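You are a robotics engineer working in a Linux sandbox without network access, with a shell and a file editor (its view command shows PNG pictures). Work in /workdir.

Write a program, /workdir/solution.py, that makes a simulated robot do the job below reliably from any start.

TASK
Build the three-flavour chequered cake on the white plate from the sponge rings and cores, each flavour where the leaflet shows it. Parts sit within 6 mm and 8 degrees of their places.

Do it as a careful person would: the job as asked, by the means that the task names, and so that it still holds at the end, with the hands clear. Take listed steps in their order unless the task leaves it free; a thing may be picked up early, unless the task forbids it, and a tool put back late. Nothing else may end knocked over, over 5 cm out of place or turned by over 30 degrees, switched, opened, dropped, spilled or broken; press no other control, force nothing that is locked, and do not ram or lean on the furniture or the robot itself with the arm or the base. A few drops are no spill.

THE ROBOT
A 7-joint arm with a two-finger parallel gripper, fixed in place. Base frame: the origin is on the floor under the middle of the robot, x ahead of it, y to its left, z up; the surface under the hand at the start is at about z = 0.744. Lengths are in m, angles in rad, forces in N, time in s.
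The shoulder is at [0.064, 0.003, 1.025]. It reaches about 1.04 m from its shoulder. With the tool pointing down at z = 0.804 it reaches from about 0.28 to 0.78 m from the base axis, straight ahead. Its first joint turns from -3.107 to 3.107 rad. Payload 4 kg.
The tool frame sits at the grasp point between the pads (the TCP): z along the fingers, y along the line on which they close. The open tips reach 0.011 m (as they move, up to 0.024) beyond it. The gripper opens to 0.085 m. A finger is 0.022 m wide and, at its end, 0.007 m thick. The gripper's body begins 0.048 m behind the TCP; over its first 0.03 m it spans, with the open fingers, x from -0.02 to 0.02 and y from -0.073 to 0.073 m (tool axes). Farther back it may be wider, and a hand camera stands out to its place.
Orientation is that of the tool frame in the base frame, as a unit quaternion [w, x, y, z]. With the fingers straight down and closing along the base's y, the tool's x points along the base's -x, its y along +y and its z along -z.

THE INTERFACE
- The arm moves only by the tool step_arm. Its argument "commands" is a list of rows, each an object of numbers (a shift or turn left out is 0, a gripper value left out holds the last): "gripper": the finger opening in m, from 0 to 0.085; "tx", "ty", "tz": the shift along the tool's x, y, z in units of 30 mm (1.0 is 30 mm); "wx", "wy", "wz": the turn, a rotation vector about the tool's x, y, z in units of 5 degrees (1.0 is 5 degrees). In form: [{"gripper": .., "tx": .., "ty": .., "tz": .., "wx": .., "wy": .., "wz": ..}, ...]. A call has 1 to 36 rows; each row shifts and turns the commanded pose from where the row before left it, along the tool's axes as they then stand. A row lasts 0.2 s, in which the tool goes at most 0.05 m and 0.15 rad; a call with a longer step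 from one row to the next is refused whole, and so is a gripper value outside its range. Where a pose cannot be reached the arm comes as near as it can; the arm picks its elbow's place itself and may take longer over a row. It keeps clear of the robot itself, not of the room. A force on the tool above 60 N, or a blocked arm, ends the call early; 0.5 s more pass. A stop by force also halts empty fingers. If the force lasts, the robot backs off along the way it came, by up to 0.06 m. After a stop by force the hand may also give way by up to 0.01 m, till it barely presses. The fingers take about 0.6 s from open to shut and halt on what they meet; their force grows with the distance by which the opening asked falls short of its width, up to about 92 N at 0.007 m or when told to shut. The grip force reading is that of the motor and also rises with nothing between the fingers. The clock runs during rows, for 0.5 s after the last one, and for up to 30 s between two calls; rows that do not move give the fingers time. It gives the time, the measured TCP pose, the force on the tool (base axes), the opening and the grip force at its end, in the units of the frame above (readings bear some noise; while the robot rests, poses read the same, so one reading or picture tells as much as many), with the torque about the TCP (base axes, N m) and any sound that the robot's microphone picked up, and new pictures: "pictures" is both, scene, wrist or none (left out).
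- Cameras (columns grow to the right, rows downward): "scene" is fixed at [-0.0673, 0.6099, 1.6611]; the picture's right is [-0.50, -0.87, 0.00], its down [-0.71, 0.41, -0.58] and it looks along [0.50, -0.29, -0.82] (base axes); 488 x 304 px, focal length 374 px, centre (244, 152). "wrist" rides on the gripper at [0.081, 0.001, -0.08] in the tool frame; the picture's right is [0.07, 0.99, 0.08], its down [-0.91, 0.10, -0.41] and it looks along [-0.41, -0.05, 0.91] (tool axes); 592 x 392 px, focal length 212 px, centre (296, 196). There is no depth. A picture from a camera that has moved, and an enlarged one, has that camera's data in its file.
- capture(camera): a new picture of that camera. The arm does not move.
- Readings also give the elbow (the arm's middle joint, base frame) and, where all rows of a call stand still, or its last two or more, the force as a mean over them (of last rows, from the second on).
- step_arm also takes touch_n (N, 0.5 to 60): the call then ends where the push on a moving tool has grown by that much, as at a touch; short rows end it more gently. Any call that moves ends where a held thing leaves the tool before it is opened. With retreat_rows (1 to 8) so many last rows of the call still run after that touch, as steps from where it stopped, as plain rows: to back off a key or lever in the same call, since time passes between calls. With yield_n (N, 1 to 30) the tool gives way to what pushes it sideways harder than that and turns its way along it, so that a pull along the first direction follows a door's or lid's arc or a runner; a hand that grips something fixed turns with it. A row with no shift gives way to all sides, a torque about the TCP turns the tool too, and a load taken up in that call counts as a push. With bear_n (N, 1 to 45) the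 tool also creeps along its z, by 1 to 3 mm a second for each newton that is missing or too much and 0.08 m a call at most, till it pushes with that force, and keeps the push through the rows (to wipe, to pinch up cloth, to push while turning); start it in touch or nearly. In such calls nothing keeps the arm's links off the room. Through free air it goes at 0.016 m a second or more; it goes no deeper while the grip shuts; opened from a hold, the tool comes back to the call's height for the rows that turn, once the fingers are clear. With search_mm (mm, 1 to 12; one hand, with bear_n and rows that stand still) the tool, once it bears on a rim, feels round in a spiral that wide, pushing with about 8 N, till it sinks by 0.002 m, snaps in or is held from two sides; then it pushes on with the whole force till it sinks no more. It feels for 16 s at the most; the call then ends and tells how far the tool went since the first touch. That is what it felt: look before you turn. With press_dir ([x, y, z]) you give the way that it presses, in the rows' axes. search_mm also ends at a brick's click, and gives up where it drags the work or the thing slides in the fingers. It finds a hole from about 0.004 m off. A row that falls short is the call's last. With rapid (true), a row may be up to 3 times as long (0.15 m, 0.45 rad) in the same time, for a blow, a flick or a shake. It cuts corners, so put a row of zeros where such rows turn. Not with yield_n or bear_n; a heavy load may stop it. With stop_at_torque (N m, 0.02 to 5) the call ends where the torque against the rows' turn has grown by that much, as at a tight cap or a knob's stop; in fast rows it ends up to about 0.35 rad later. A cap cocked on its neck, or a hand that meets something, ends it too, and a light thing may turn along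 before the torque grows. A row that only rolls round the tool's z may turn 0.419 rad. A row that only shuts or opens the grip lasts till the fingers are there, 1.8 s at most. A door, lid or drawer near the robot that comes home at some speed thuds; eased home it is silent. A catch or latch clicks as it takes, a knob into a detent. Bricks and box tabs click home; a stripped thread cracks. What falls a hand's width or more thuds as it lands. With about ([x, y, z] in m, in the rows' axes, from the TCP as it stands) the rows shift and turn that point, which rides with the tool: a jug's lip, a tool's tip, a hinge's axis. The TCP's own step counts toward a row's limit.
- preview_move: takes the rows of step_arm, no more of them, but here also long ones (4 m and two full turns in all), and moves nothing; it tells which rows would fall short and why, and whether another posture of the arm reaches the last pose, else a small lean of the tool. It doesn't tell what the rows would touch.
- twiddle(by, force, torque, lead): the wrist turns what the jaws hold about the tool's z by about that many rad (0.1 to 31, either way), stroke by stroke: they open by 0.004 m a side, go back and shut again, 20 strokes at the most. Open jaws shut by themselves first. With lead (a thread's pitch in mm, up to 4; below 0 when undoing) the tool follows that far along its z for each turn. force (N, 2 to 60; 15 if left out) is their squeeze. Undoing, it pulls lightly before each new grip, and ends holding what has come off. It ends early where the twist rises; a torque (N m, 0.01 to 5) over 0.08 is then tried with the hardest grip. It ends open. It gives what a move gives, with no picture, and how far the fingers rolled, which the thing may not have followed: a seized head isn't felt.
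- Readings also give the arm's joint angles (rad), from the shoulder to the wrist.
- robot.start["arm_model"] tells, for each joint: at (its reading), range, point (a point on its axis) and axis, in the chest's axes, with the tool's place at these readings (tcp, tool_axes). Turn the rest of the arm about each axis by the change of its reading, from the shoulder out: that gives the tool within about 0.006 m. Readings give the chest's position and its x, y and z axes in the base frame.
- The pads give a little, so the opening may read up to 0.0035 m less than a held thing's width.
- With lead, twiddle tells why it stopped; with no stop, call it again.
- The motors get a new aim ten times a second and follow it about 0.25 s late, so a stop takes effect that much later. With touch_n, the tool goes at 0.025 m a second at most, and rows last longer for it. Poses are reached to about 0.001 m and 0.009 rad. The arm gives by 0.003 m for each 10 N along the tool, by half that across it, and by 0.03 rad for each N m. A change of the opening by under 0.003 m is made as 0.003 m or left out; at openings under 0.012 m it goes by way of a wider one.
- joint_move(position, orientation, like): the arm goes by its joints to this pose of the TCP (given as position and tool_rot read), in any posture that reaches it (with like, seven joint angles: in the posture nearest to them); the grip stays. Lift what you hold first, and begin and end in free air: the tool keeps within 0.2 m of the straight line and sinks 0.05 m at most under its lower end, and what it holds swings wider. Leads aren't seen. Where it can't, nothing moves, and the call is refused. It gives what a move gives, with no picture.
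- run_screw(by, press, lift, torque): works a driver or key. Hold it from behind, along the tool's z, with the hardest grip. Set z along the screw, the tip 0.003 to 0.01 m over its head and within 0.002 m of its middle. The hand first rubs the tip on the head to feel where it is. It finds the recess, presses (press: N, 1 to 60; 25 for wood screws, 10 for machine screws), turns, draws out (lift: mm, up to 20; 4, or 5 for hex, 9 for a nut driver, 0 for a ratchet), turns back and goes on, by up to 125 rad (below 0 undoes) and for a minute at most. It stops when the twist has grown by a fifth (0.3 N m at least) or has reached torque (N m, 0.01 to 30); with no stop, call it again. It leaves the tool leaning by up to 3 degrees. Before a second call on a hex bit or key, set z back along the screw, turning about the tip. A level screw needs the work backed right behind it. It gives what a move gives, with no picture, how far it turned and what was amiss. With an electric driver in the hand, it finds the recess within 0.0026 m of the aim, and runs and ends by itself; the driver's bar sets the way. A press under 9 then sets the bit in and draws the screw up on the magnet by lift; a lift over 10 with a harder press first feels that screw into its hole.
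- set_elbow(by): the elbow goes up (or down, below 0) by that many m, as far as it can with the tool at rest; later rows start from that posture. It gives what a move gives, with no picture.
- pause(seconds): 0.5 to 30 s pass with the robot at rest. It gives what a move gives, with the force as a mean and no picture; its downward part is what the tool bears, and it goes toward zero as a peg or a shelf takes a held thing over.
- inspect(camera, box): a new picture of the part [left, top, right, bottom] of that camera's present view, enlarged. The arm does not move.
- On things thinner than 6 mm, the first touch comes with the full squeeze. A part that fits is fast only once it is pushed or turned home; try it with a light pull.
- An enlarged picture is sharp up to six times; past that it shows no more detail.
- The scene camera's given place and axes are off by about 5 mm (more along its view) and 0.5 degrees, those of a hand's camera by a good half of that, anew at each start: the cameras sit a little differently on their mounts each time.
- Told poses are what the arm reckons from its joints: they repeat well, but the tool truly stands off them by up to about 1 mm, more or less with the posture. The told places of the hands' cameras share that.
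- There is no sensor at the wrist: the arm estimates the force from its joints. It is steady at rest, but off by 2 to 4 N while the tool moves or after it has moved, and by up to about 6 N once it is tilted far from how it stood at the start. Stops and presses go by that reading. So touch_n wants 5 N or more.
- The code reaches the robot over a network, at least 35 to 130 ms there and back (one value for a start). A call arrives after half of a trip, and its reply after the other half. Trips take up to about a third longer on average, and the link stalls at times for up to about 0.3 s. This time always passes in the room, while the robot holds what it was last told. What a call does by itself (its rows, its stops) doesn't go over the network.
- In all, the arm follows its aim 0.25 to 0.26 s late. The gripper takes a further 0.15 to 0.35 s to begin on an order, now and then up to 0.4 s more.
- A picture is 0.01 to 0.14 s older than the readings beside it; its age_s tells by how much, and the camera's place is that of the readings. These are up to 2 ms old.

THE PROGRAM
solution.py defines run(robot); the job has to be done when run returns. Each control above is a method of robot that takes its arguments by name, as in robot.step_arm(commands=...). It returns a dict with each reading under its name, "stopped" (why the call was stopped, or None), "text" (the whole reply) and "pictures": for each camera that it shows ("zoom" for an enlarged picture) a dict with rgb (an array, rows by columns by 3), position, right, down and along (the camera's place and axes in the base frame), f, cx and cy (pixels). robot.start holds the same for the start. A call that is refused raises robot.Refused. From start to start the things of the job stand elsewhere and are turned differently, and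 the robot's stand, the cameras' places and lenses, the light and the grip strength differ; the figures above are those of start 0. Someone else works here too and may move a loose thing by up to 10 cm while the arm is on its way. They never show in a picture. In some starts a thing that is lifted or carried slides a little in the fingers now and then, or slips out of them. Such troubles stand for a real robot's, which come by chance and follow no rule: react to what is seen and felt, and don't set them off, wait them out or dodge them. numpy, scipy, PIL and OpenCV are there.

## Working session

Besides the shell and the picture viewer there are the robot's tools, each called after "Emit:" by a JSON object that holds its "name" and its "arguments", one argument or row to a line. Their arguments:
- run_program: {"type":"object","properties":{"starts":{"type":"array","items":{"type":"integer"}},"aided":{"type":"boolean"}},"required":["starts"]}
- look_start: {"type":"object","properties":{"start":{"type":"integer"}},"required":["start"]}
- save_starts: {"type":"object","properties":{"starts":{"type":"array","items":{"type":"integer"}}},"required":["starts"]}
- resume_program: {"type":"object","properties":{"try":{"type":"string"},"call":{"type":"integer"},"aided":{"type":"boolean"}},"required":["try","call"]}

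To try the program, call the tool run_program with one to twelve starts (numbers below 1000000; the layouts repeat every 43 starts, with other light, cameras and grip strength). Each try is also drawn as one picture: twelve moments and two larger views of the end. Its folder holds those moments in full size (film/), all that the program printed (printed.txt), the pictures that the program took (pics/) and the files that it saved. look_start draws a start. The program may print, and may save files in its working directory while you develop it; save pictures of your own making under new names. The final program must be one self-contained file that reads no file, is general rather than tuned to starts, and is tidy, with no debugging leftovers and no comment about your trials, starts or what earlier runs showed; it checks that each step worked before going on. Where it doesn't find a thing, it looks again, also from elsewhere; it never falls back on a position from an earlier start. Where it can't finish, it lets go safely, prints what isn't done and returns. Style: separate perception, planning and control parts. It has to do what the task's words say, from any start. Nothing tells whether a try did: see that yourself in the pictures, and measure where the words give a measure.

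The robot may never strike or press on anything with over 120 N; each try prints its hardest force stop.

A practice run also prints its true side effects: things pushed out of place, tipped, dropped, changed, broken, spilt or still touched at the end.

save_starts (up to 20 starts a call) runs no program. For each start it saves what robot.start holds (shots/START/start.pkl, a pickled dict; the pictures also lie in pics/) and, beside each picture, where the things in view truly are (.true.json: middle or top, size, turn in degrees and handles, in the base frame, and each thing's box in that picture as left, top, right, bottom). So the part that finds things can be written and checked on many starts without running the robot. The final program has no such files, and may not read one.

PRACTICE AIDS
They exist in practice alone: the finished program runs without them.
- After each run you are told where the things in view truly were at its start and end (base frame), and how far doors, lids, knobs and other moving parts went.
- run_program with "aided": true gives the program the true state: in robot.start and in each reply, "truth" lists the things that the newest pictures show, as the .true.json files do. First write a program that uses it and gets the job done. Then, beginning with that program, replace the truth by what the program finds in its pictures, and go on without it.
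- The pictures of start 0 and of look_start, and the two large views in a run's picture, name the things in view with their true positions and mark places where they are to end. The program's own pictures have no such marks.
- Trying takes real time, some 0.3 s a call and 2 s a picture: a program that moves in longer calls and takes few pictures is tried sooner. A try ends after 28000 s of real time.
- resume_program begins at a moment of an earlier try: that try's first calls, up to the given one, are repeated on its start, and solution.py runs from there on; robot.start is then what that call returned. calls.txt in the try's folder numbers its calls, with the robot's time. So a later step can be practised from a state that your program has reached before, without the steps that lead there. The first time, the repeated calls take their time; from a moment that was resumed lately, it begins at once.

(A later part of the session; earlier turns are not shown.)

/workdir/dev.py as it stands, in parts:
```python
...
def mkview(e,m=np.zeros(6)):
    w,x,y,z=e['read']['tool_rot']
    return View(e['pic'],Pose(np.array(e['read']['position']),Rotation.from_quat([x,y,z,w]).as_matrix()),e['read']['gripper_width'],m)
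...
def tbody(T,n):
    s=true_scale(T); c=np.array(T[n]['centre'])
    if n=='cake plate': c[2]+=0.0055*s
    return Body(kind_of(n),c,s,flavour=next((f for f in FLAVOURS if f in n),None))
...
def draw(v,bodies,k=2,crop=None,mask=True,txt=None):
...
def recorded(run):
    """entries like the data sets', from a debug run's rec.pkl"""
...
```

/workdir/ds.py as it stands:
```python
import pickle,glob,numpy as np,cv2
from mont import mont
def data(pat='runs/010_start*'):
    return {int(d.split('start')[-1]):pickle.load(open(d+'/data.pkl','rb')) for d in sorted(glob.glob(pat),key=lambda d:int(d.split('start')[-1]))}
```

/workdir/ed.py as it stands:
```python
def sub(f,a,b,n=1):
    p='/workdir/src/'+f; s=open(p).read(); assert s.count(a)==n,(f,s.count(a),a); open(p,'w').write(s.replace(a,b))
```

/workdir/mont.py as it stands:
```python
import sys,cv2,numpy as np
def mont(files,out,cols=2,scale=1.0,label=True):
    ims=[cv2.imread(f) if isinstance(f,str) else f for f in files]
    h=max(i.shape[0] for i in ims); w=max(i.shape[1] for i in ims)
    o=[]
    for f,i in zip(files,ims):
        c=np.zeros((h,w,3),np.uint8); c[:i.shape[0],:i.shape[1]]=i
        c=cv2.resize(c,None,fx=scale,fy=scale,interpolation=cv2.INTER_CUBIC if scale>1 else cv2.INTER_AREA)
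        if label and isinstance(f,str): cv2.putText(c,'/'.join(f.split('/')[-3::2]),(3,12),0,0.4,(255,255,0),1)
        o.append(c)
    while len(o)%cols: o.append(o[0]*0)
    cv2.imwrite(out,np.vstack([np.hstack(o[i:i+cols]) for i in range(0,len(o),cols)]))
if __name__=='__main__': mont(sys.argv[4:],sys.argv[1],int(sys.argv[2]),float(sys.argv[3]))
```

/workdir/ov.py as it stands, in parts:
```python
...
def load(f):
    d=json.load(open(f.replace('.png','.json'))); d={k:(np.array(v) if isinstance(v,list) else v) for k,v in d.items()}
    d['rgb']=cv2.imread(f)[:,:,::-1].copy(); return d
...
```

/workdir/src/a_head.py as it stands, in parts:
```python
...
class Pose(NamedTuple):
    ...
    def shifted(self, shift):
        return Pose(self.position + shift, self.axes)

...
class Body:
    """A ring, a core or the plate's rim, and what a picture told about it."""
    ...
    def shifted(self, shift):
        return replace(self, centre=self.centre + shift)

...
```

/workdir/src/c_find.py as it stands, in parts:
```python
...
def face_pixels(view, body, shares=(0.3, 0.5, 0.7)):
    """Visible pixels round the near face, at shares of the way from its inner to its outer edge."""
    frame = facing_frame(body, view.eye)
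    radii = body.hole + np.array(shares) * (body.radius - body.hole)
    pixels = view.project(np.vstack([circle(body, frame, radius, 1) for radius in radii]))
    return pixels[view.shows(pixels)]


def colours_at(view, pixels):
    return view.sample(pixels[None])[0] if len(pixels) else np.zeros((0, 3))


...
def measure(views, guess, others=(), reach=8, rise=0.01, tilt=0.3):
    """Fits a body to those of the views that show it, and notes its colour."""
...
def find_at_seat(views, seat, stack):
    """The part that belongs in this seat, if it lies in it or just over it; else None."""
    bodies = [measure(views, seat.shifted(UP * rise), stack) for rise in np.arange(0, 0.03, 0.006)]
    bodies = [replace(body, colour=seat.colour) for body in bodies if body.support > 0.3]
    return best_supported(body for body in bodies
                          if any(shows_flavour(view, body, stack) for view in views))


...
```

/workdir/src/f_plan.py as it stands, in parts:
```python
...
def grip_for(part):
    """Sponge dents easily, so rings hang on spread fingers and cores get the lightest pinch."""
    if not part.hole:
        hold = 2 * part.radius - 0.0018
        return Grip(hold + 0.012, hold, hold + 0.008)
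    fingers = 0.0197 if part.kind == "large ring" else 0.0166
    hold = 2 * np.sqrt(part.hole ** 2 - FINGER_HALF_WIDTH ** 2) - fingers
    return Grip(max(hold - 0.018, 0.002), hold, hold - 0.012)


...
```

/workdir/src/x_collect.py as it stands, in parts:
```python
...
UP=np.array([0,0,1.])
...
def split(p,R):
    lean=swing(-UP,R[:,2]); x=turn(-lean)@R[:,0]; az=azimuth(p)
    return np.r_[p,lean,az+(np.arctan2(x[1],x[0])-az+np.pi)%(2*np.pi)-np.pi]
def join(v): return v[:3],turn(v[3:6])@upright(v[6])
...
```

Emit:
{"name": "run_program", "arguments": {
  "starts": [4,8,9,10,12,43],
  "aided": true
}}

```text
start 4: the program ran to its end; ended at 378 s after 396 calls; force stops 0; side effects: none; picture: runs/017_start4/film.png
truly, at the start (base frame, m): cake plate middle [0.559, -0.12, 0.754], turned -97.0 degrees; large lemon sponge ring middle [0.541, 0.221, 0.759], turned 23.0 degrees; small cherry sponge ring middle [0.426, 0.039, 0.759], turned -162.0 degrees; cocoa sponge core middle [0.458, -0.054, 0.759], turned -96.0 degrees; large cherry sponge ring middle [0.576, -0.279, 0.759], turned 132.0 degrees; small cocoa sponge ring middle [0.417, -0.438, 0.759], turned -155.0 degrees; lemon sponge core middle [0.594, -0.515, 0.742], turned 164.0 degrees; large cocoa sponge ring middle [0.635, 0.067, 0.759], turned -87.0 degrees; small lemon sponge ring middle [0.392, -0.224, 0.759], turned -113.0 degrees; cherry sponge core middle [0.421, -0.139, 0.759], turned -88.0 degrees; olive work board middle [0.535, -0.106, 0.739], turned -104.0 degrees; cake leaflet middle [0.836, -0.204, 0.863], turned -103.0 degrees
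truly, at the end (base frame, m): cake plate middle [0.559, -0.12, 0.754], turned -97.0 degrees; large lemon sponge ring middle [0.541, 0.221, 0.759], turned 23.0 degrees; small cherry sponge ring middle [0.426, 0.039, 0.759], turned -162.0 degrees; cocoa sponge core middle [0.457, -0.053, 0.759], turned -94.0 degrees; large cherry sponge ring middle [0.576, -0.279, 0.759], turned 132.0 degrees; small cocoa sponge ring middle [0.417, -0.438, 0.759], turned -155.0 degrees; lemon sponge core middle [0.594, -0.515, 0.742], turned 164.0 degrees; large cocoa sponge ring middle [0.635, 0.067, 0.759], turned -87.0 degrees; small lemon sponge ring middle [0.392, -0.224, 0.759], turned -113.0 degrees; cherry sponge core middle [0.417, -0.136, 0.759], turned -81.0 degrees; olive work board middle [0.535, -0.106, 0.739], turned -104.0 degrees; cake leaflet middle [0.836, -0.204, 0.863], turned -103.0 degrees

start 8: the program ran to its end; ended at 377 s after 396 calls; force stops 0; side effects: none; picture: runs/017_start8/film.png
truly, at the start (base frame, m): cake plate middle [0.731, -0.064, 0.759], turned -85.0 degrees; large cocoa sponge ring middle [0.704, -0.231, 0.765], turned -16.0 degrees; small cherry sponge ring middle [0.526, -0.18, 0.765], turned 133.0 degrees; lemon sponge core middle [0.76, -0.412, 0.765], turned 110.0 degrees; large cherry sponge ring middle [0.601, 0.312, 0.763], turned 37.0 degrees; small lemon sponge ring middle [0.532, -0.333, 0.765], turned -37.0 degrees; cocoa sponge core middle [0.54, -0.042, 0.765], turned 60.0 degrees; large lemon sponge ring middle [0.771, 0.123, 0.765], turned -100.0 degrees; small cocoa sponge ring middle [0.595, 0.108, 0.765], turned -119.0 degrees; cherry sponge core middle [0.558, 0.015, 0.765],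 turned -26.0 degrees; olive work board middle [0.674, -0.048, 0.744], turned -100.0 degrees
truly, at the end (base frame, m): cake plate middle [0.731, -0.064, 0.759], turned -85.0 degrees; large cocoa sponge ring middle [0.704, -0.231, 0.765], turned -16.0 degrees; small cherry sponge ring middle [0.526, -0.18, 0.765], turned 133.0 degrees; large cherry sponge ring middle [0.6, 0.313, 0.762], turned 37.0 degrees; small lemon sponge ring middle [0.532, -0.333, 0.765], turned -37.0 degrees; cocoa sponge core middle [0.538, -0.045, 0.765], turned 55.0 degrees; large lemon sponge ring middle [0.771, 0.123, 0.765], turned -100.0 degrees; small cocoa sponge ring middle [0.595, 0.108, 0.765], turned -119.0 degrees; cherry sponge core middle [0.553, 0.013, 0.765], turned -22.0 degrees; olive work board middle [0.674, -0.048, 0.744], turned -100.0 degrees

start 9: the program ran to its end; ended at 552 s after 593 calls; force stops 0; side effects: none; picture: runs/017_start9/film.png
truly, at the start (base frame, m): cake plate middle [0.624, 0.223, 0.771], turned -86.0 degrees; large lemon sponge ring middle [0.587, 0.416, 0.776], turned -8.0 degrees; small cherry sponge ring middle [0.433, 0.324, 0.776], turned 8.0 degrees; cocoa sponge core middle [0.676, -0.084, 0.776], turned -57.0 degrees; large cherry sponge ring middle [0.672, 0.035, 0.776], turned 81.0 degrees; small cocoa sponge ring middle [0.476, 0.084, 0.776], turned -70.0 degrees; lemon sponge core middle [0.449, 0.226, 0.776], turned 123.0 degrees; large cocoa sponge ring middle [0.391, 0.565, 0.776], turned -142.0 degrees; small lemon sponge ring middle [0.587, -0.126, 0.776], turned 64.0 degrees; cherry sponge core middle [0.455, 0.168, 0.776], turned -57.0 degrees; olive work board middle [0.576, 0.223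, 0.755], turned -76.0 degrees
truly, at the end (base frame, m): cake plate middle [0.624, 0.223, 0.771], turned -86.0 degrees; large lemon sponge ring middle [0.587, 0.416, 0.776], turned -8.0 degrees; small cherry sponge ring middle [0.433, 0.331, 0.776], turned 6.0 degrees; cocoa sponge core middle [0.683, -0.051, 0.776], turned -54.0 degrees; large cherry sponge ring middle [0.67, 0.057, 0.776], turned 82.0 degrees; small cocoa sponge ring middle [0.476, 0.084, 0.776], turned -70.0 degrees; lemon sponge core middle [0.435, 0.25, 0.776], turned 130.0 degrees; large cocoa sponge ring middle [0.391, 0.565, 0.776], turned -142.0 degrees; small lemon sponge ring middle [0.587, -0.126, 0.776], turned 64.0 degrees; cherry sponge core middle [0.439, 0.19, 0.776], turned -57.0 degrees; olive work board middle [0.576, 0.223, 0.755], turned -76.0 degrees

start 10: the program ran to its end; ended at 571 s after 593 calls; force stops 0; side effects: none; picture: runs/017_start10/film.png
truly, at the start (base frame, m): cake plate middle [0.679, 0.004, 0.755], turned -103.0 degrees; large lemon sponge ring middle [0.723, 0.175, 0.761], turned 155.0 degrees; small cherry sponge ring middle [0.491, 0.178, 0.761], turned -22.0 degrees; cocoa sponge core middle [0.58, 0.184, 0.761], turned 66.0 degrees; large cherry sponge ring middle [0.587, 0.38, 0.761], turned 93.0 degrees; small cocoa sponge ring middle [0.464, -0.117, 0.761], turned -75.0 degrees; lemon sponge core middle [0.616, -0.282, 0.761], turned -151.0 degrees; large cocoa sponge ring middle [0.669, -0.168, 0.761], turned 128.0 degrees; small lemon sponge ring middle [0.505, -0.327, 0.761], turned 103.0 degrees; cherry sponge core middle [0.543, -0.028, 0.761], turned 36.0 degrees; olive work board middle [0.613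, 0.01, 0.74], turned -98.0 degrees
truly, at the end (base frame, m): cake plate middle [0.679, 0.004, 0.755], turned -103.0 degrees; large lemon sponge ring middle [0.723, 0.175, 0.761], turned 155.0 degrees; small cherry sponge ring middle [0.491, 0.178, 0.761], turned -22.0 degrees; cocoa sponge core middle [0.576, 0.194, 0.761], turned 60.0 degrees; large cherry sponge ring middle [0.587, 0.38, 0.761], turned 93.0 degrees; small cocoa sponge ring middle [0.464, -0.117, 0.761], turned -75.0 degrees; lemon sponge core middle [0.619, -0.274, 0.761], turned -147.0 degrees; large cocoa sponge ring middle [0.669, -0.168, 0.761], turned 128.0 degrees; small lemon sponge ring middle [0.505, -0.327, 0.761], turned 103.0 degrees; cherry sponge core middle [0.539, -0.019, 0.761], turned 37.0 degrees; olive work board middle [0.613, 0.01, 0.74], turned -98.0 degrees; cake leaflet middle [0.928, 0.058, 0.863], turned -97.0 degrees

start 12: the program ran to its end; ended at 542 s after 593 calls; force stops 0; side effects: none; picture: runs/017_start12/film.png
truly, at the start (base frame, m): cake plate middle [0.57, 0.101, 0.761], turned -83.0 degrees; large cocoa sponge ring middle [0.589, -0.065, 0.767], turned -148.0 degrees; small lemon sponge ring middle [0.382, 0.283, 0.767], turned -45.0 degrees; cherry sponge core middle [0.621, -0.221, 0.767], turned -100.0 degrees; large lemon sponge ring middle [0.552, 0.272, 0.767], turned 69.0 degrees; small cherry sponge ring middle [0.368, -0.04, 0.767], turned 39.0 degrees; cocoa sponge core middle [0.394, 0.126, 0.767], turned 91.0 degrees; large cherry sponge ring middle [0.415, 0.482, 0.763], turned 95.0 degrees; small cocoa sponge ring middle [0.422, -0.28, 0.76], turned 22.0 degrees; lemon sponge core middle [0.523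, -0.225, 0.767], turned 152.0 degrees; olive work board middle [0.511, 0.105, 0.746], turned -91.0 degrees
truly, at the end (base frame, m): cake plate middle [0.57, 0.101, 0.761], turned -83.0 degrees; large cocoa sponge ring middle [0.589, -0.065, 0.767], turned -148.0 degrees; small lemon sponge ring middle [0.382, 0.283, 0.767], turned -45.0 degrees; cherry sponge core middle [0.622, -0.22, 0.767], turned -101.0 degrees; large lemon sponge ring middle [0.552, 0.272, 0.767], turned 69.0 degrees; small cherry sponge ring middle [0.368, -0.04, 0.767], turned 39.0 degrees; cocoa sponge core middle [0.396, 0.128, 0.767], turned 92.0 degrees; large cherry sponge ring middle [0.414, 0.483, 0.763], turned 95.0 degrees; small cocoa sponge ring middle [0.422, -0.28, 0.76], turned 22.0 degrees; lemon sponge core middle [0.524, -0.224, 0.767], turned 154.0 degrees; olive work board middle [0.511, 0.105, 0.746], turned -91.0 degrees

start 43: the program ran to its end; ended at 547 s after 593 calls; force stops 0; side effects: none; picture: runs/017_start43/film.png
truly, at the start (base frame, m): cake plate middle [0.555, 0.298, 0.768], turned -67.0 degrees; large cocoa sponge ring middle [0.512, 0.462, 0.773], turned -126.0 degrees; small lemon sponge ring middle [0.35, 0.498, 0.773], turned -166.0 degrees; cherry sponge core middle [0.338, 0.286, 0.773], turned -62.0 degrees; large lemon sponge ring middle [0.574, 0.104, 0.773], turned 72.0 degrees; small cherry sponge ring middle [0.512, -0.043, 0.773], turned 98.0 degrees; cocoa sponge core middle [0.413, 0.338, 0.773], turned 136.0 degrees; large cherry sponge ring middle [0.414, 0.655, 0.773], turned 39.0 degrees; small cocoa sponge ring middle [0.396, -0.021, 0.773], turned -170.0 degrees; lemon sponge core middle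 [0.683, -0.001, 0.773], turned 122.0 degrees; olive work board middle [0.479, 0.286, 0.752], turned -80.0 degrees
truly, at the end (base frame, m): cake plate middle [0.555, 0.298, 0.768], turned -67.0 degrees; large cocoa sponge ring middle [0.512, 0.462, 0.773], turned -126.0 degrees; small lemon sponge ring middle [0.35, 0.498, 0.773], turned -166.0 degrees; cherry sponge core middle [0.346, 0.279, 0.773], turned -54.0 degrees; large lemon sponge ring middle [0.574, 0.104, 0.773], turned 72.0 degrees; small cherry sponge ring middle [0.512, -0.043, 0.773], turned 98.0 degrees; cocoa sponge core middle [0.415, 0.331, 0.773], turned 144.0 degrees; large cherry sponge ring middle [0.414, 0.655, 0.773], turned 39.0 degrees; small cocoa sponge ring middle [0.396, -0.021, 0.773], turned -170.0 degrees; lemon sponge core middle [0.683, -0.018, 0.773], turned 120.0 degrees; lid middle [0.988, -0.122, 0.868], turned -29.0 degrees; jar of green olives middle [0.988, -0.122, 0.808], turned -29.0 degrees; olive work board middle [0.479, 0.286, 0.752], turned -80.0 degrees; cake leaflet middle [0.803, 0.406, 0.876], turned -77.0 degrees
```

```bash
cd /workdir && grep RES runs/017_start*/printed.txt | sed 's/printed.txt:RES//'
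```

```text
runs/017_start10/ cocoa sponge core sq 1.8: 1.0s 2.0/0 2.0/0 | 1.2s 2.0/1 2.0/1 | 1.2s 2.0/1 2.0/0 | 1.2s 2.0/1 2.0/0 | 1.2s 2.0/0 1.5/0 | 1.2s 1.5/1 1.5/0 | 1.2s 1.5/1 1.5/1 | 1.0s 1.5/1 1.5/1 | 1.2s 1.5/0 1.1/1 | 1.9s 0.7/0! 0.7/1 LOST | 1.2s 1.5/0 1.5/1 | 1.2s 1.5/0 1.5/1 | 1.2s 1.5/1 1.5/1 | 1.2s 1.5/0 1.5/0 LOST | 1.2s 1.5/0 1.5/0 LOST | 1.2s 1.5/0 1.5/0 LOST | 1.2s 1.5/0 1.5/0 LOST | 1.2s 1.5/0 1.5/1 LOST | 1.2s 2.0/0 1.5/1 LOST | 1.2s 2.0/0 2.0/0 LOST | 1.2s 2.0/0 2.0/0 LOST | 1.3s 2.0/1 2.0/0 | 1.2s 2.0/0 2.0/0 LOST | 1.4s 2.0/0 2.0/0
runs/017_start10/ lemon sponge core sq 1.0: 1.2s 0.7/0 0.7/1 | 1.2s 0.7/1 0.7/0 | 1.2s 0.3/1 0.3/1 | 1.0s 0.3/1 0.3/1 | 1.2s 0.3/1 0.3/1 | 1.2s 1.1/2 1.1/1 | 1.5s 1.1/1 1.1/0 | 1.2s 1.1/1 1.1/0 | 1.3s 1.1/1 1.1/1 | 1.2s 1.1/1 1.1/0 | 1.2s 1.1/1 0.7/1 | 1.2s 0.7/1 0.7/1 | 1.2s 0.7/1 0.7/0 | 1.0s 0.7/1 0.7/1 | 1.0s 0.7/1 0.7/0 | 1.0s 0.7/0 0.7/0 | 1.2s 0.7/1 0.7/0 | 1.2s 0.7/1 0.7/0 | 1.2s 0.7/0 0.7/0 | 1.0s 0.7/0 0.7/0 | 1.2s 0.7/0 0.7/0 LOST | 1.0s 0.7/0 0.7/0 | 1.2s 0.7/0 0.3/0 LOST | 1.2s 0.7/0 0.7/0
runs/017_start10/ cherry sponge core sq 1.4: 1.0s 1.5/1 1.5/0 | 1.2s 1.5/1 1.5/1 | 1.2s 1.1/1 1.1/1 | 1.2s 1.1/1 1.1/1 | 1.2s 1.1/1 1.1/1 | 1.0s 1.1/0 1.1/1 | 1.2s 1.1/2 1.1/0 | 1.2s 1.1/1 1.1/1 | 1.2s 0.7/0 0.7/1 | 1.0s 0.7/1 0.7/0 | 1.2s 0.7/2 0.7/0 | 1.2s 0.7/1 0.7/1 | 1.2s 1.5/1 1.5/1 | 1.2s 1.5/1 1.5/1 | 1.4s 1.1/1 1.1/1 | 1.2s 1.1/1 1.1/2 | 1.2s 1.1/1 1.1/1 | 1.2s 0.7/1 0.7/1 | 1.2s 0.7/1 0.7/0 | 1.0s 0.7/1 0.7/1 | 1.0s 1.5/2 1.5/2 | 1.1s 1.5/2 1.5/1 | 1.2s 1.5/1 1.1/1 | 1.0s 1.1/1 1.1/1
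runs/017_start12/ cherry sponge core sq 1.4: 1.4s 1.3/1 1.3/1 | 1.2s 1.3/1 0.9/1 | 1.1s 0.9/1 0.9/1 | 1.0s 0.9/1 0.9/0 | 1.2s 0.4/1 0.4/1 | 1.2s 1.3/1 1.3/0 | 1.2s 1.3/2 1.3/1 | 1.0s 1.3/1 0.9/1 | 1.2s 0.9/1 0.9/1 | 1.0s 0.9/0 0.9/1 | 1.2s 0.4/0 0.4/1 | 1.1s 1.3/1 1.3/1 | 1.2s 0.9/1 1.3/1 | 1.0s 0.9/1 0.9/1 | 1.0s 0.9/1 0.9/1 | 1.2s 0.4/1 0.4/1 | 1.1s 1.3/1 1.7/0 | 0.9s 1.3/1 1.3/0 | 1.2s 0.9/1 0.9/1 | 1.2s 0.9/2 0.9/2 | 1.0s 0.9/1 0.4/1 | 1.2s 1.3/1 1.3/0 | 1.2s 1.3/1 1.3/1 | 1.2s 0.9/1 1.3/1
runs/017_start12/ cocoa sponge core sq 1.8: 1.2s 3.0/2 3.0/2 | 1.2s 3.0/1 3.0/2 | 1.2s 1.7/1 1.7/1 | 1.2s 1.7/1 1.3/1 | 1.2s 1.3/0 1.3/1 | 0.9s 3.0/3 3.0/2 | 1.4s 3.0/1 3.0/2 | 0.9s 3.0/2 3.0/2 | 1.2s 1.7/1 1.7/1 | 1.2s 1.7/1 1.3/1 | 1.2s 1.3/1 1.3/1 | 1.2s 4.8/30 0.9/1! LOST | 1.2s 1.7/1 1.7/1 | 1.2s 1.3/1 1.3/0 | 1.0s 4.4/31 0.9/0! LOST | 1.2s 1.7/1 1.7/1 | 1.1s 1.3/0 1.3/0 | 1.2s 1.3/1 1.3/1 | 1.3s 3.0/2 3.0/2 | 1.0s 1.7/1 1.7/1 | 0.9s 1.7/1 1.7/1 | 1.0s 1.3/0 1.3/1 | 1.1s 6.1/25 1.7/1! LOST | 1.2s 1.3/1 1.3/1
runs/017_start12/ lemon sponge core sq 1.0: 1.1s 0.4/1 0.0/1 | 1.2s 0.4/0 0.4/0 | 1.2s 0.4/0 0.4/0 LOST | 1.1s 0.4/0 0.4/0 LOST | 1.2s 0.4/0 0.4/0 LOST | 1.3s 0.4/0 0.4/0 LOST | 1.0s 0.4/0 0.4/0 LOST | 1.0s 0.4/0 0.4/0 LOST | 1.2s 0.4/0 0.4/0 LOST | 1.1s 0.4/0 0.4/0 LOST | 1.0s 0.4/0 0.4/0 LOST | 0.9s 0.4/0 0.4/0 LOST | 1.2s 0.4/0 0.4/0 LOST | 1.0s 0.4/0 0.4/0 LOST | 1.2s 0.4/0 0.4/0 LOST | 1.0s 0.9/1 0.9/0 | 1.2s 0.9/0 0.9/1 | 1.2s 0.4/1 0.9/0 | 1.2s 0.4/0 0.4/1 | 1.0s 0.4/0 0.4/0 | 1.2s 0.4/0 0.4/0 | 1.2s 0.4/0 0.4/0 | 1.2s 0.4/0 0.4/0 LOST | 1.1s 0.4/0 0.4/0 LOST
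runs/017_start4/ cocoa sponge core sq 1.0: 1.0s 0.5/0 0.5/1 | 1.4s 0.5/0 0.5/0 | 1.2s 0.5/0 0.5/0 | 1.2s 0.0/1 0.0/0 | 1.0s 1.2/1 1.2/0 | 1.2s 0.7/0 0.7/0 | 1.0s 0.7/1 0.7/1 | 1.2s 0.7/0 0.7/1 | 1.2s 0.5/1 0.5/0 | 1.0s 0.5/0 0.5/1 | 1.3s 0.5/0 0.5/0 | 1.0s 0.0/1 0.0/1 | 1.2s 1.2/0 1.2/0 | 1.0s 0.7/1 0.7/0 | 1.2s 0.7/1 0.7/1 | 1.0s 0.7/0 0.7/0 | 1.2s 0.5/1 0.5/0 | 1.4s 0.5/0 0.5/1 | 1.2s 0.5/0 0.5/0 | 1.2s 1.2/0 1.2/0 | 1.2s 1.2/0 0.7/0 | 1.2s 0.7/0 0.7/1 | 1.1s 0.7/1 0.7/0 | 1.2s 0.5/0 0.5/0
runs/017_start4/ cherry sponge core sq 1.4: 1.2s 1.2/1 1.2/1 | 1.3s 1.2/1 1.2/0 | 1.0s 1.2/1 1.2/1 | 1.2s 0.7/0 0.7/0 | 1.0s 0.7/0 0.7/0 | 1.0s 0.7/0 0.7/0 | 1.2s 0.5/1 0.5/0 | 1.2s 1.7/1 1.7/1 | 1.2s 1.2/1 1.2/0 | 1.2s 1.2/1 1.2/0 | 1.2s 0.7/1 0.7/1 | 1.0s 0.7/1 0.7/2 | 1.0s 1.2/0 1.7/1 | 1.0s 1.2/1 1.2/1 | 1.2s 0.7/1 1.2/0 | 1.2s 0.7/1 0.7/1 | 1.2s 0.5/1 0.7/1 | 1.2s 1.2/1 1.2/1 | 1.2s 1.2/0 1.2/1 | 1.2s 0.7/1 0.7/0 | 1.2s 0.7/1 0.7/0 | 1.0s 0.7/0 0.7/1 | 1.2s 1.2/1 1.2/1 | 1.0s 1.2/1 1.2/1
runs/017_start43/ cherry sponge core sq 1.8: 1.0s 1.8/1 1.4/1 | 1.2s 1.4/1 1.4/1 | 1.2s 1.4/1 1.4/0 | 1.2s 1.4/1 1.4/0 | 1.0s 1.0/0 1.0/1 | 1.0s 1.0/1 1.0/1 | 1.0s 1.8/1 1.8/1 | 1.2s 1.8/1 1.8/1 | 1.2s 1.8/1 1.8/2 | 1.2s 1.4/0 1.4/0 | 1.2s 1.4/0 1.4/1 | 0.9s 1.4/1 1.4/1 | 1.3s 1.4/1 1.4/1 | 1.0s 1.0/1 1.4/1 | 1.0s 1.0/1 1.0/1 | 1.0s 1.0/0 1.0/1 | 1.0s 1.8/1 1.8/1 | 1.0s 1.8/1 1.8/1 | 1.1s 1.8/1 1.8/1 | 1.2s 1.4/1 1.4/1 | 1.2s 1.4/1 1.4/0 | 1.0s 1.4/0 1.4/1 | 1.2s 1.0/1 1.0/1 | 1.0s 1.0/1 1.0/1
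runs/017_start43/ cocoa sponge core sq 1.0: 1.4s 1.0/1 1.0/1 | 1.2s 1.0/1 1.0/0 | 1.2s 1.0/0 1.0/0 | 1.4s 0.6/0 0.6/0 | 1.2s 0.6/0 0.6/0 | 1.2s 0.6/0 0.6/1 | 1.1s 0.6/1 0.6/0 | 0.9s 0.6/0 0.6/1 | 1.0s 0.2/1 0.2/1 | 1.2s 0.2/1 0.2/0 | 1.2s 0.2/0 0.2/0 | 1.0s 1.0/1 1.0/1 | 1.2s 1.0/1 1.0/1 | 1.2s 1.0/1 1.0/0 | 1.2s 1.0/1 1.0/1 | 1.1s 0.6/1 0.6/1 | 1.2s 0.6/1 0.6/1 | 1.2s 0.6/1 0.6/1 | 1.1s 0.6/1 0.6/1 | 1.1s 0.2/1 0.2/2 | 1.2s 0.2/1 0.6/0 LOST | 1.1s 0.6/0 0.6/0 LOST | 1.0s 0.2/0 0.6/0 LOST | 1.0s 0.6/0 0.6/0 LOST
runs/017_start43/ lemon sponge core sq 1.4: 1.1s 1.4/1 1.0/1 | 1.1s 1.0/1 1.0/1 | 1.1s 1.0/0 1.0/1 | 1.0s 1.0/1 1.0/0 | 1.2s 0.6/1 0.6/1 | 1.2s 0.6/1 0.6/1 | 1.2s 0.6/1 0.6/2 | 1.0s 1.4/1 1.4/1 | 1.1s 1.4/0 1.4/1 | 1.2s 1.4/0 1.4/0 | 1.0s 1.0/1 1.4/0 | 1.0s 1.0/1 1.0/1 | 1.1s 1.0/0 1.0/0 | 1.0s 1.0/1 1.0/1 | 1.0s 0.6/1 0.6/1 | 0.9s 0.6/1 0.6/0 | 1.1s 0.6/0 0.6/1 | 1.0s 1.4/1 1.4/1 | 0.9s 1.4/1 1.4/0 | 1.0s 1.4/2 1.0/1 | 1.2s 1.0/1 1.0/1 | 1.0s 1.0/1 1.0/1 | 1.2s 1.0/1 1.0/0 | 1.3s 0.6/0 1.0/1
runs/017_start8/ cocoa sponge core sq 1.8: 2.0s 1.3/1! 0.9/2 | 1.4s 2.5/5 2.5/5 | 1.2s 1.7/2 1.7/2 | 1.0s 1.3/2 1.3/2 | 1.2s 7.4/23 1.3/1! LOST | 1.4s 2.5/5 2.5/5 | 1.3s 1.3/2 1.3/3 | 1.2s 1.3/2 1.3/2 | 1.1s 0.9/1 0.9/1 | 1.4s 2.5/5 2.5/5 | 1.2s 1.7/2 1.7/2 | 1.2s 1.3/2 1.3/2 | 1.0s 1.3/1 1.3/1 | 1.2s 1.3/1 1.3/1 | 1.2s 0.9/1 0.9/1 | 1.0s 1.7/2 1.7/2 | 1.2s 1.3/1 1.3/2 | 1.0s 1.3/1 1.3/2 | 1.2s 1.3/1 1.3/1 | 1.0s 0.9/1 1.3/1 | 1.0s 0.9/0 0.9/1 | 1.0s 1.7/2 1.7/2 | 1.2s 1.3/1 1.3/2 | 1.2s 1.3/2 1.3/1
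runs/017_start8/ cherry sponge core sq 1.0: 1.0s 0.0/1 0.0/1 | 1.0s 0.0/0 0.0/1 | 1.2s 0.9/2 0.9/1 | 1.0s 0.9/0 0.4/1 | 1.2s 0.4/1 0.4/1 | 1.2s 0.4/1 0.4/1 | 1.2s 0.4/1 0.4/1 | 1.0s 0.4/0 0.4/1 | 1.2s 0.0/1 0.0/0 | 1.0s 0.0/1 0.0/0 | 1.2s 0.9/2 0.9/2 | 1.2s 0.9/1 0.9/1 | 1.2s 0.4/2 0.4/1 | 1.2s 0.4/1 0.4/1 | 1.2s 0.4/1 0.4/1 | 1.2s 0.4/1 0.4/1 | 1.2s 0.4/0 0.0/1 | 1.2s 0.0/0 0.0/1 | 1.2s 0.9/2 0.9/2 | 1.0s 0.9/1 0.9/1 | 1.2s 0.4/1 0.4/1 | 1.2s 0.4/0 0.4/1 | 1.1s 0.4/1 0.4/1 | 0.9s 0.4/0 0.4/1
runs/017_start9/ cocoa sponge core sq 1.8: 1.2s 1.4/0 1.7/1 | 1.2s 1.4/0 1.4/1 | 1.2s 1.4/1 1.4/0 | 1.8s 1.7/0! 1.4/0 | 1.3s 1.4/1 1.4/0 | 1.1s 1.4/1 1.4/1 | 1.1s 1.4/1 1.4/1 | 1.2s 1.4/0 1.4/1 | 1.2s 0.9/0 1.4/0 | 1.0s 2.0/1 2.0/1 | 1.1s 2.0/2 1.7/0 | 1.2s 1.7/1 1.7/0 | 1.2s 1.7/0 1.7/1 | 1.1s 1.7/1 1.7/1 | 1.2s 1.7/1 1.7/0 | 1.2s 1.7/1 1.7/1 | 1.1s 1.4/1 1.4/0 | 1.2s 1.4/1 1.4/0 | 1.2s 1.4/1 1.4/0 | 1.0s 1.4/1 1.4/1 | 1.2s 1.4/1 1.4/1 | 1.0s 1.4/0 1.4/1 | 1.4s 1.4/0 1.4/0 | 1.0s 1.4/0 1.4/0
runs/017_start9/ lemon sponge core sq 1.0: 1.1s 0.9/1 0.9/0 | 1.0s 0.9/1 0.9/0 | 1.2s 0.9/1 0.9/0 | 1.0s 0.9/0 0.9/0 | 1.2s 0.9/0 0.9/1 | 0.9s 0.6/0 0.6/1 | 1.2s 0.6/1 0.6/0 | 1.1s 0.6/0 0.6/1 | 1.2s 0.6/0 0.6/1 | 1.0s 0.6/1 0.6/1 | 1.2s 0.6/0 0.6/0 | 0.9s 1.4/0 1.4/1 | 1.1s 0.9/0 1.4/1 | 1.2s 0.9/1 0.9/1 | 1.2s 0.9/1 0.9/1 | 1.0s 0.6/1 0.9/1 | 1.1s 0.6/2 0.6/1 | 1.0s 0.6/1 0.6/0 | 1.0s 0.6/0 0.6/0 | 1.2s 0.6/0 0.6/0 LOST | 1.2s 0.6/0 0.6/0 LOST | 1.2s 0.6/0 0.6/0 LOST | 1.2s 0.6/0 0.6/0 LOST | 1.0s 0.6/0 0.6/0 LOST
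runs/017_start9/ cherry sponge core sq 1.4: 1.0s 1.4/1 1.4/1 | 1.0s 1.4/1 1.4/1 | 1.0s 0.9/1 0.9/1 | 1.2s 0.9/1 0.9/1 | 1.2s 0.9/1 0.9/1 | 1.0s 0.9/1 0.9/2 | 1.2s 0.9/1 0.9/1 | 1.2s 0.9/0 0.9/0 | 1.2s 0.6/0 0.6/1 | 1.2s 1.4/1 1.7/1 | 1.1s 1.4/2 1.4/1 | 1.2s 1.4/1 1.4/1 | 1.2s 1.4/1 1.4/0 | 1.2s 0.9/1 1.4/0 | 1.2s 0.9/1 0.9/2 | 1.2s 0.9/1 0.9/1 | 1.2s 0.9/1 0.9/1 | 1.1s 0.9/1 0.9/0 | 1.3s 0.9/0 0.9/0 | 1.1s 0.9/0 0.9/0 | 1.2s 0.9/0 0.9/0 | 1.0s 1.7/1 1.7/1 | 1.1s 1.4/1 1.4/0 | 1.2s 1.4/0 1.4/1
```

```bash
cd /workdir && export OMP_NUM_THREADS=1 OPENBLAS_NUM_THREADS=1 && python3 - <<'E'
from ed import sub
sub('f_plan.py','hold = 2 * part.radius - 0.0018','hold = 2 * part.radius - 0.0014')
E
cat >> dev.py <<'E'

def tname(b): return 'cake plate' if b.kind == 'plate' else f'{b.flavour} sponge core' if b.kind == 'core' else f'{b.kind.split()[0]} {b.flavour} sponge ring'
def kept(pat,name):
    for d in sorted(glob.glob(pat),key=lambda d:int(d.split('start')[-1])):
        D={e['tag']:e for e in recorded(d)}
        for n,vs,args in pickle.load(open(d+'/calls.pkl','rb')):
            if n!=name: continue
            V=[]
            for tag,eye,axes in vs:
                v=mkview(D[tag]); v.eye,v.axes,v.tag=eye,axes,tag; V.append(v)
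            yield d[5:],V,[[Body(**b) for b in a] for a in args],D[vs[-1][0]]['truth']
E
cat > t16.py <<'E'
from dev import *
IM=[]
for d,V,((seat,),stack),T in kept('runs/016_start*','find_at_seat'):
    r=find_at_seat(V,seat,stack); tb=tbody(T,tname(seat))
    if r is None or np.linalg.norm(r.centre-tb.centre)>0.0041:
        print(d,V[0].tag,seat.name,r and ((r.centre-tb.centre)*1e3).round(1), seat.colour, [np.median(colours_at(v,face_pixels(v,seat)),0) for v in V])
        IM+=[draw(v,[r or seat],1.5 if seat.hole else 4,crop=(seat.centre,106.7 if seat.hole else 40),mask=False,txt=d) for v in V]
mont(IM[:16],'v/a.png',4)
E
python3 t16.py
```

```text
016_start2 158 ('core', 'cocoa') [-0.3 -0.5  5.2] [122.25781   73.96533   32.226562] [array([106.00049 ,  66.91748 ,  27.648438], dtype=float32), array([102.78906 ,  65.62842 ,  27.106445], dtype=float32)]
016_start4 249 ('core', 'cherry') [-1.1  0.7 -4. ] [221.72656 122.20752 102.81055] [array([195.89062, 104.90625,  78.65039], dtype=float32), array([185.22266,  99.98584,  79.3418 ], dtype=float32)]
016_start10 227 ('core', 'cherry') [-1.6 -0.8  5. ] [213.94434  115.484375  86.484375] [array([204.9707 , 112.24805,  88.79639], dtype=float32), array([211.47852 , 115.703125,  91.17578 ], dtype=float32)]
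016_start12 112 ('large ring', 'lemon') None [236.61133 233.76416 135.84277] [array([219.90527, 196.979  ,  72.46387], dtype=float32), array([228.16992 , 204.66992 ,  75.697266], dtype=float32)]
016_start12 117 ('large ring', 'lemon') None [236.61133 233.76416 135.84277] [array([214.19287, 195.32568,  74.98926], dtype=float32), array([210.74121, 187.8125 ,  67.96875], dtype=float32)]
016_start13 239 ('core', 'cherry') [ 0.2 -1.8  5.3] [210.46924 100.5459   88.52002] [array([216.85156, 106.04785,  95.68262], dtype=float32), array([204.5625 ,  99.0957 ,  86.02637], dtype=float32)]
016_start13 247 ('core', 'cherry') [-0.   0.4  4.6] [210.46924 100.5459   88.52002] [array([224.53076, 111.48242, 102.01172], dtype=float32), array([234.73096, 117.62695, 108.58545], dtype=float32)]
```

View /workdir/v/a.png

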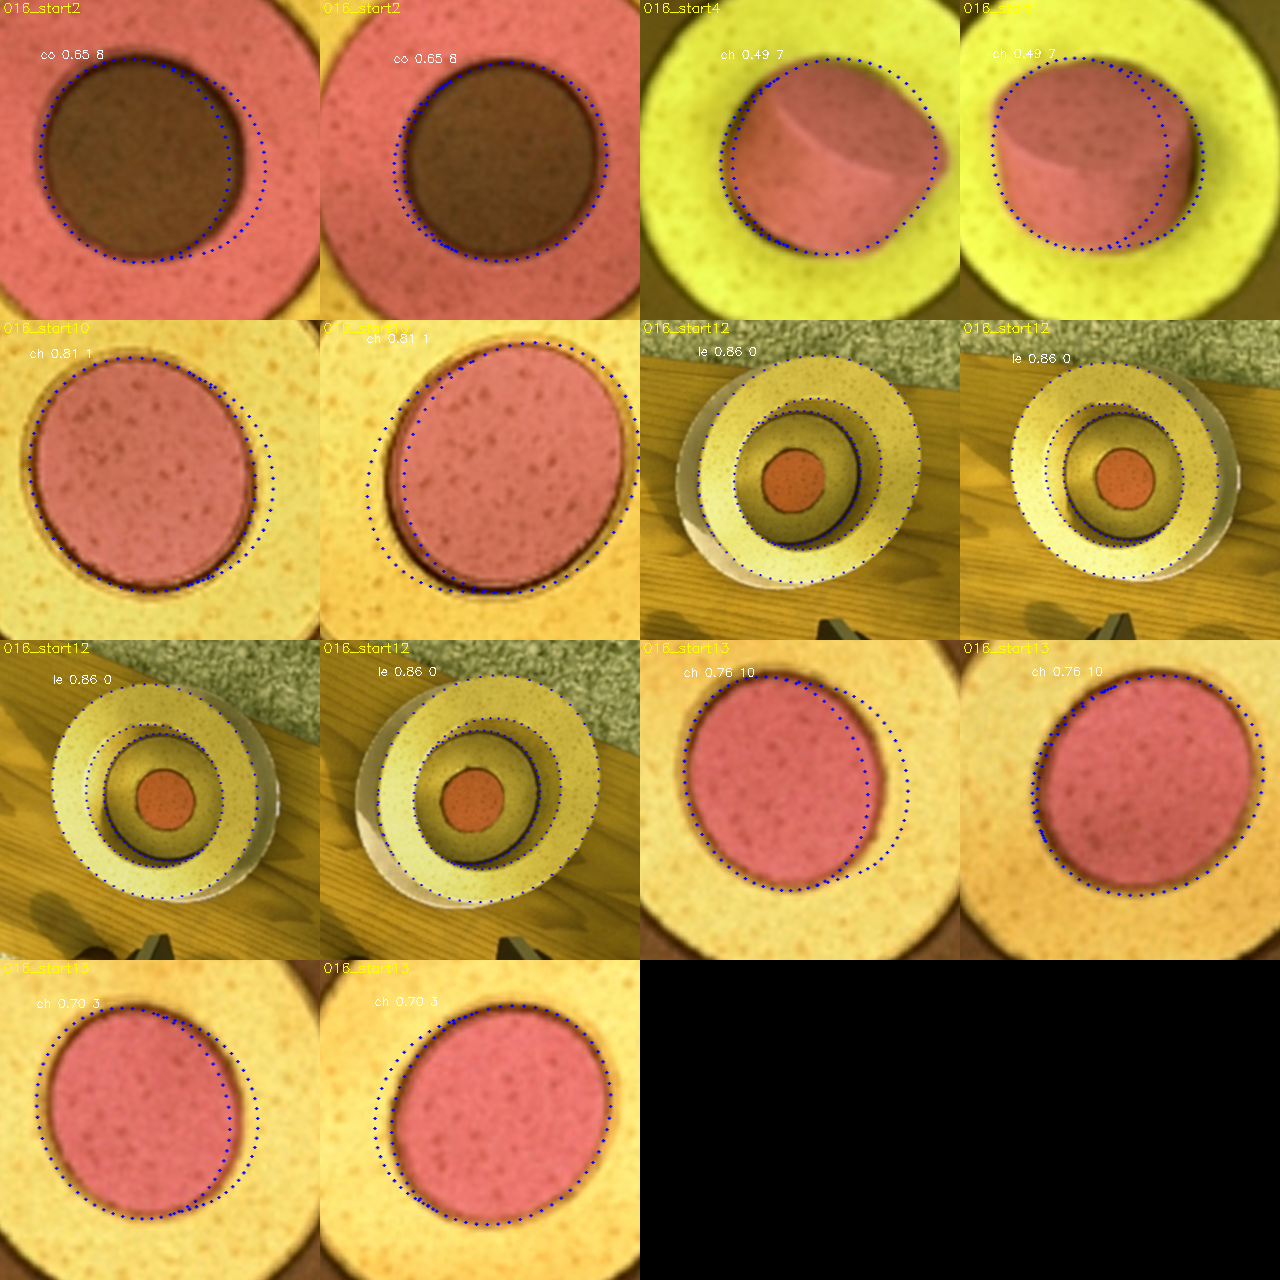

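```bash
cd /workdir && export OMP_NUM_THREADS=1 OPENBLAS_NUM_THREADS=1 && cat > t17.py <<'E'
from dev import *
def gap(c,ref):
    r,g,b=np.log((c+12)/(ref+12)).T
    return np.sqrt(((r-g)/0.08)**2+((g-b)/0.25)**2+(r/0.35)**2)
def share(v,part,stack):
    c=colours_at(v,face_pixels(v,part)); rival=np.min([gap(c,b.colour) for b in stack if b.flavour!=part.flavour],0); own=gap(c,part.colour)
    return (own<rival).mean(), np.median(own), np.median(rival)
prev=None; F=[];E=[];G=[]
for d,V,((seat,),stack),T in kept('runs/016_start*','find_at_seat'):
    tb=tbody(T,tname(seat))
    F.append((min(share(v,seat,stack) for v in V),d,seat.name,len(stack)))
    if prev and prev[0]==d and prev[2]==len(stack)-1: E.append((max(share(v,seat,stack) for v in prev[1]),d,seat.name,len(stack),measure(prev[1],seat,stack,tilt=0.001).support))
    prev=d,V,len(stack)
    B=[measure(V,seat.shifted(UP*r),stack,tilt=0.001) for r in np.arange(0,0.03,0.006)]
    if not seat.hole or B[0].support<0.7: G.append('%s %s '%(d,seat.name)+' '.join('%.1f/%.2f'%((b.centre-seat.centre)[2]*1e3,b.support) for b in B))
for f in sorted(F)[:6]: print('filled',np.round(f[0],2),f[1:])
print(max(f[0][1] for f in F))
for f in sorted(E)[-10:]: print('empty',np.round(f[0],2),f[1:])
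print('\n'.join(G))
E
python3 t17.py
```

```text
filled [0.67 0.69 2.46] ('016_start12', ('large ring', 'lemon'), 4)
filled [0.68 1.08 1.36] ('016_start6', ('core', 'lemon'), 6)
filled [0.73 2.05 2.89] ('016_start6', ('small ring', 'cherry'), 2)
filled [0.8  2.23 2.48] ('016_start2', ('core', 'lemon'), 9)
filled [0.84 0.58 1.26] ('016_start6', ('large ring', 'lemon'), 1)
filled [0.89 0.54 1.21] ('016_start6', ('small ring', 'lemon'), 8)
2.4457765
empty [0.41 2.5  2.31] ('016_start9', ('core', 'cocoa'), 3, 0.6378734356195429)
empty [0.42 4.51 0.51] ('016_start4', ('large ring', 'cocoa'), 7, 0.38816802131456046)
empty [0.43 3.63 1.48] ('016_start6', ('large ring', 'cocoa'), 7, 0.4820456574793084)
empty [0.44 4.39 0.61] ('016_start9', ('large ring', 'cocoa'), 7, 0.4081711681345692)
empty [0.45 2.96 2.85] ('016_start4', ('core', 'cocoa'), 3, 0.6584447048469113)
empty [0.56 2.03 2.14] ('016_start5', ('small ring', 'cocoa'), 5, 0.48529144101613336)
empty [0.61 1.76 1.6 ] ('016_start12', ('small ring', 'lemon'), 2, 0.3224340897422572)
empty [0.62 2.25 2.32] ('016_start7', ('core', 'cocoa'), 9, 0.7320324357389776)
empty [0.71 2.49 2.74] ('016_start8', ('core', 'lemon'), 3, 0.7235201402894866)
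empty [1.   2.53 4.24] ('016_start8', ('core', 'cocoa'), 6, 0.7542231939336642)
016_start0 ('core', 'cherry') 0.8/0.81 3.4/0.68 3.7/0.67 3.7/0.66 6.2/0.66
016_start0 ('core', 'cocoa') 2.2/0.72 2.2/0.72 2.2/0.72 4.2/0.70 6.4/0.62
016_start0 ('small ring', 'cocoa') 0.8/0.69 0.8/0.69 0.8/0.69 21.0/0.40 21.0/0.40
016_start0 ('core', 'lemon') -1.3/0.88 -1.3/0.88 -1.3/0.88 -1.3/0.89 18.3/0.41
016_start2 ('core', 'cherry') -1.1/0.79 -1.1/0.78 -1.2/0.77 0.9/0.70 5.6/0.65
016_start2 ('core', 'cocoa') 4.8/0.53 4.7/0.53 4.7/0.53 5.2/0.54 5.7/0.53
016_start2 ('core', 'cocoa') 4.0/0.62 4.0/0.62 4.0/0.62 4.0/0.62 4.0/0.62
016_start2 ('small ring', 'cocoa') 1.3/0.61 1.3/0.61 1.4/0.60 1.5/0.60 20.6/0.35
016_start2 ('core', 'lemon') -1.7/0.89 -1.7/0.89 -1.7/0.89 -1.7/0.89 8.4/0.36
016_start3 ('core', 'cocoa') 2.0/0.68 2.0/0.68 2.0/0.68 2.0/0.68 10.2/0.46
016_start3 ('core', 'cherry') -1.3/0.81 -1.3/0.81 -1.4/0.82 -1.3/0.81 23.8/0.42
016_start3 ('core', 'lemon') -0.7/0.86 -0.7/0.86 -0.7/0.86 1.3/0.67 11.4/0.50
016_start4 ('core', 'cocoa') 4.7/0.65 4.7/0.65 4.7/0.64 4.7/0.65 4.7/0.64
016_start4 ('core', 'cocoa') 3.4/0.62 3.4/0.62 3.4/0.62 3.4/0.62 3.4/0.62
016_start4 ('small ring', 'cocoa') 1.9/0.61 1.9/0.61 1.9/0.61 1.9/0.61 20.4/0.36
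016_start4 ('core', 'lemon') -1.5/0.87 -1.5/0.87 -1.5/0.87 -1.5/0.87 5.3/0.45
016_start4 ('core', 'cherry') 12.0/0.45 12.0/0.45 12.0/0.45 12.0/0.45 12.1/0.45
016_start4 ('core', 'cherry') -0.5/0.82 -0.5/0.82 2.2/0.66 3.0/0.68 2.9/0.69
016_start5 ('core', 'cocoa') 1.4/0.66 1.4/0.66 1.4/0.66 1.4/0.66 3.9/0.66
016_start5 ('core', 'cherry') -1.4/0.89 -1.4/0.89 -1.4/0.89 -1.4/0.89 -1.4/0.89
016_start5 ('core', 'lemon') 0.1/0.79 0.1/0.80 0.1/0.80 0.2/0.80 1.2/0.74
016_start6 ('large ring', 'lemon') 0.2/0.69 0.2/0.69 0.2/0.69 22.0/0.45 22.0/0.45
016_start6 ('core', 'cocoa') 2.7/0.70 2.7/0.70 2.7/0.70 5.0/0.68 5.0/0.67
016_start6 ('small ring', 'cocoa') 1.0/0.66 1.0/0.66 1.0/0.66 1.0/0.66 21.7/0.40
016_start6 ('core', 'lemon') -1.2/0.91 -1.2/0.91 -1.2/0.91 -1.2/0.91 1.2/0.59
016_start6 ('core', 'cherry') -1.8/0.78 1.6/0.76 1.6/0.76 3.5/0.68 5.6/0.68
016_start7 ('core', 'cherry') -1.8/0.91 -1.8/0.91 -1.8/0.91 -1.8/0.91 20.1/0.45
016_start7 ('core', 'lemon') -0.0/0.89 -0.0/0.89 -0.0/0.89 2.9/0.79 4.1/0.75
016_start7 ('core', 'cocoa') 2.0/0.71 2.0/0.71 2.0/0.71 4.4/0.74 4.4/0.74
016_start7 ('core', 'cocoa') 2.2/0.73 2.2/0.73 2.2/0.73 4.5/0.75 6.9/0.55
016_start7 ('core', 'cocoa') 2.1/0.72 2.1/0.72 2.1/0.72 6.9/0.57 6.9/0.57
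016_start8 ('core', 'lemon') -0.2/0.87 -0.2/0.87 -0.2/0.87 -0.2/0.87 6.4/0.57
016_start8 ('core', 'cocoa') 2.3/0.70 2.3/0.70 2.3/0.70 2.3/0.70 4.6/0.65
016_start8 ('core', 'cherry') -0.9/0.86 -0.9/0.86 -0.9/0.86 -0.9/0.86 18.4/0.31
016_start9 ('core', 'cocoa') 3.2/0.64 3.2/0.64 3.2/0.64 3.2/0.64 5.5/0.68
016_start9 ('small ring', 'cocoa') 0.9/0.64 0.9/0.64 0.9/0.64 0.9/0.64 21.8/0.40
016_start9 ('core', 'lemon') -1.7/0.92 -1.7/0.92 -1.7/0.92 -1.7/0.92 -1.7/0.92
016_start9 ('core', 'cherry') -1.4/0.73 -1.4/0.73 2.7/0.74 2.6/0.64 6.1/0.72
016_start10 ('core', 'cocoa') 2.8/0.70 2.8/0.70 2.8/0.70 2.8/0.70 7.3/0.62
016_start10 ('core', 'lemon') -1.5/0.89 -1.5/0.89 -1.5/0.89 -1.5/0.89 14.7/0.36
016_start10 ('core', 'cherry') 1.1/0.75 4.2/0.78 4.2/0.78 4.2/0.78 6.3/0.65
016_start10 ('core', 'cherry') 1.7/0.75 2.0/0.70 4.0/0.79 4.0/0.80 8.8/0.52
016_start12 ('core', 'cherry') 2.0/0.76 2.0/0.76 2.3/0.73 2.3/0.77 2.9/0.77
016_start12 ('small ring', 'cherry') -0.1/0.70 -0.1/0.69 0.6/0.68 4.6/0.46 21.2/0.36
016_start12 ('core', 'cocoa') 2.1/0.55 2.1/0.55 2.1/0.55 2.1/0.55 2.1/0.55
016_start12 ('small ring', 'cocoa') 0.6/0.61 0.6/0.61 0.6/0.61 0.7/0.61 20.9/0.31
016_start12 ('core', 'lemon') -0.7/0.88 -0.7/0.88 -0.7/0.88 -0.7/0.88 22.7/0.37
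016_start13 ('core', 'cocoa') 2.9/0.64 2.9/0.64 2.9/0.64 5.0/0.66 5.0/0.66
016_start13 ('core', 'cocoa') 3.2/0.66 3.2/0.66 3.2/0.66 3.2/0.66 5.1/0.70
016_start13 ('small ring', 'cocoa') 1.0/0.62 1.0/0.62 1.0/0.62 0.9/0.62 22.4/0.40
016_start13 ('core', 'lemon') -1.3/0.88 -1.3/0.87 -1.3/0.87 -1.3/0.87 13.5/0.35
016_start13 ('core', 'cherry') 3.4/0.68 3.8/0.67 4.1/0.65 4.9/0.68 5.0/0.67
016_start13 ('core', 'cherry') 3.4/0.64 3.9/0.66 4.0/0.66 4.1/0.67 4.5/0.60
```

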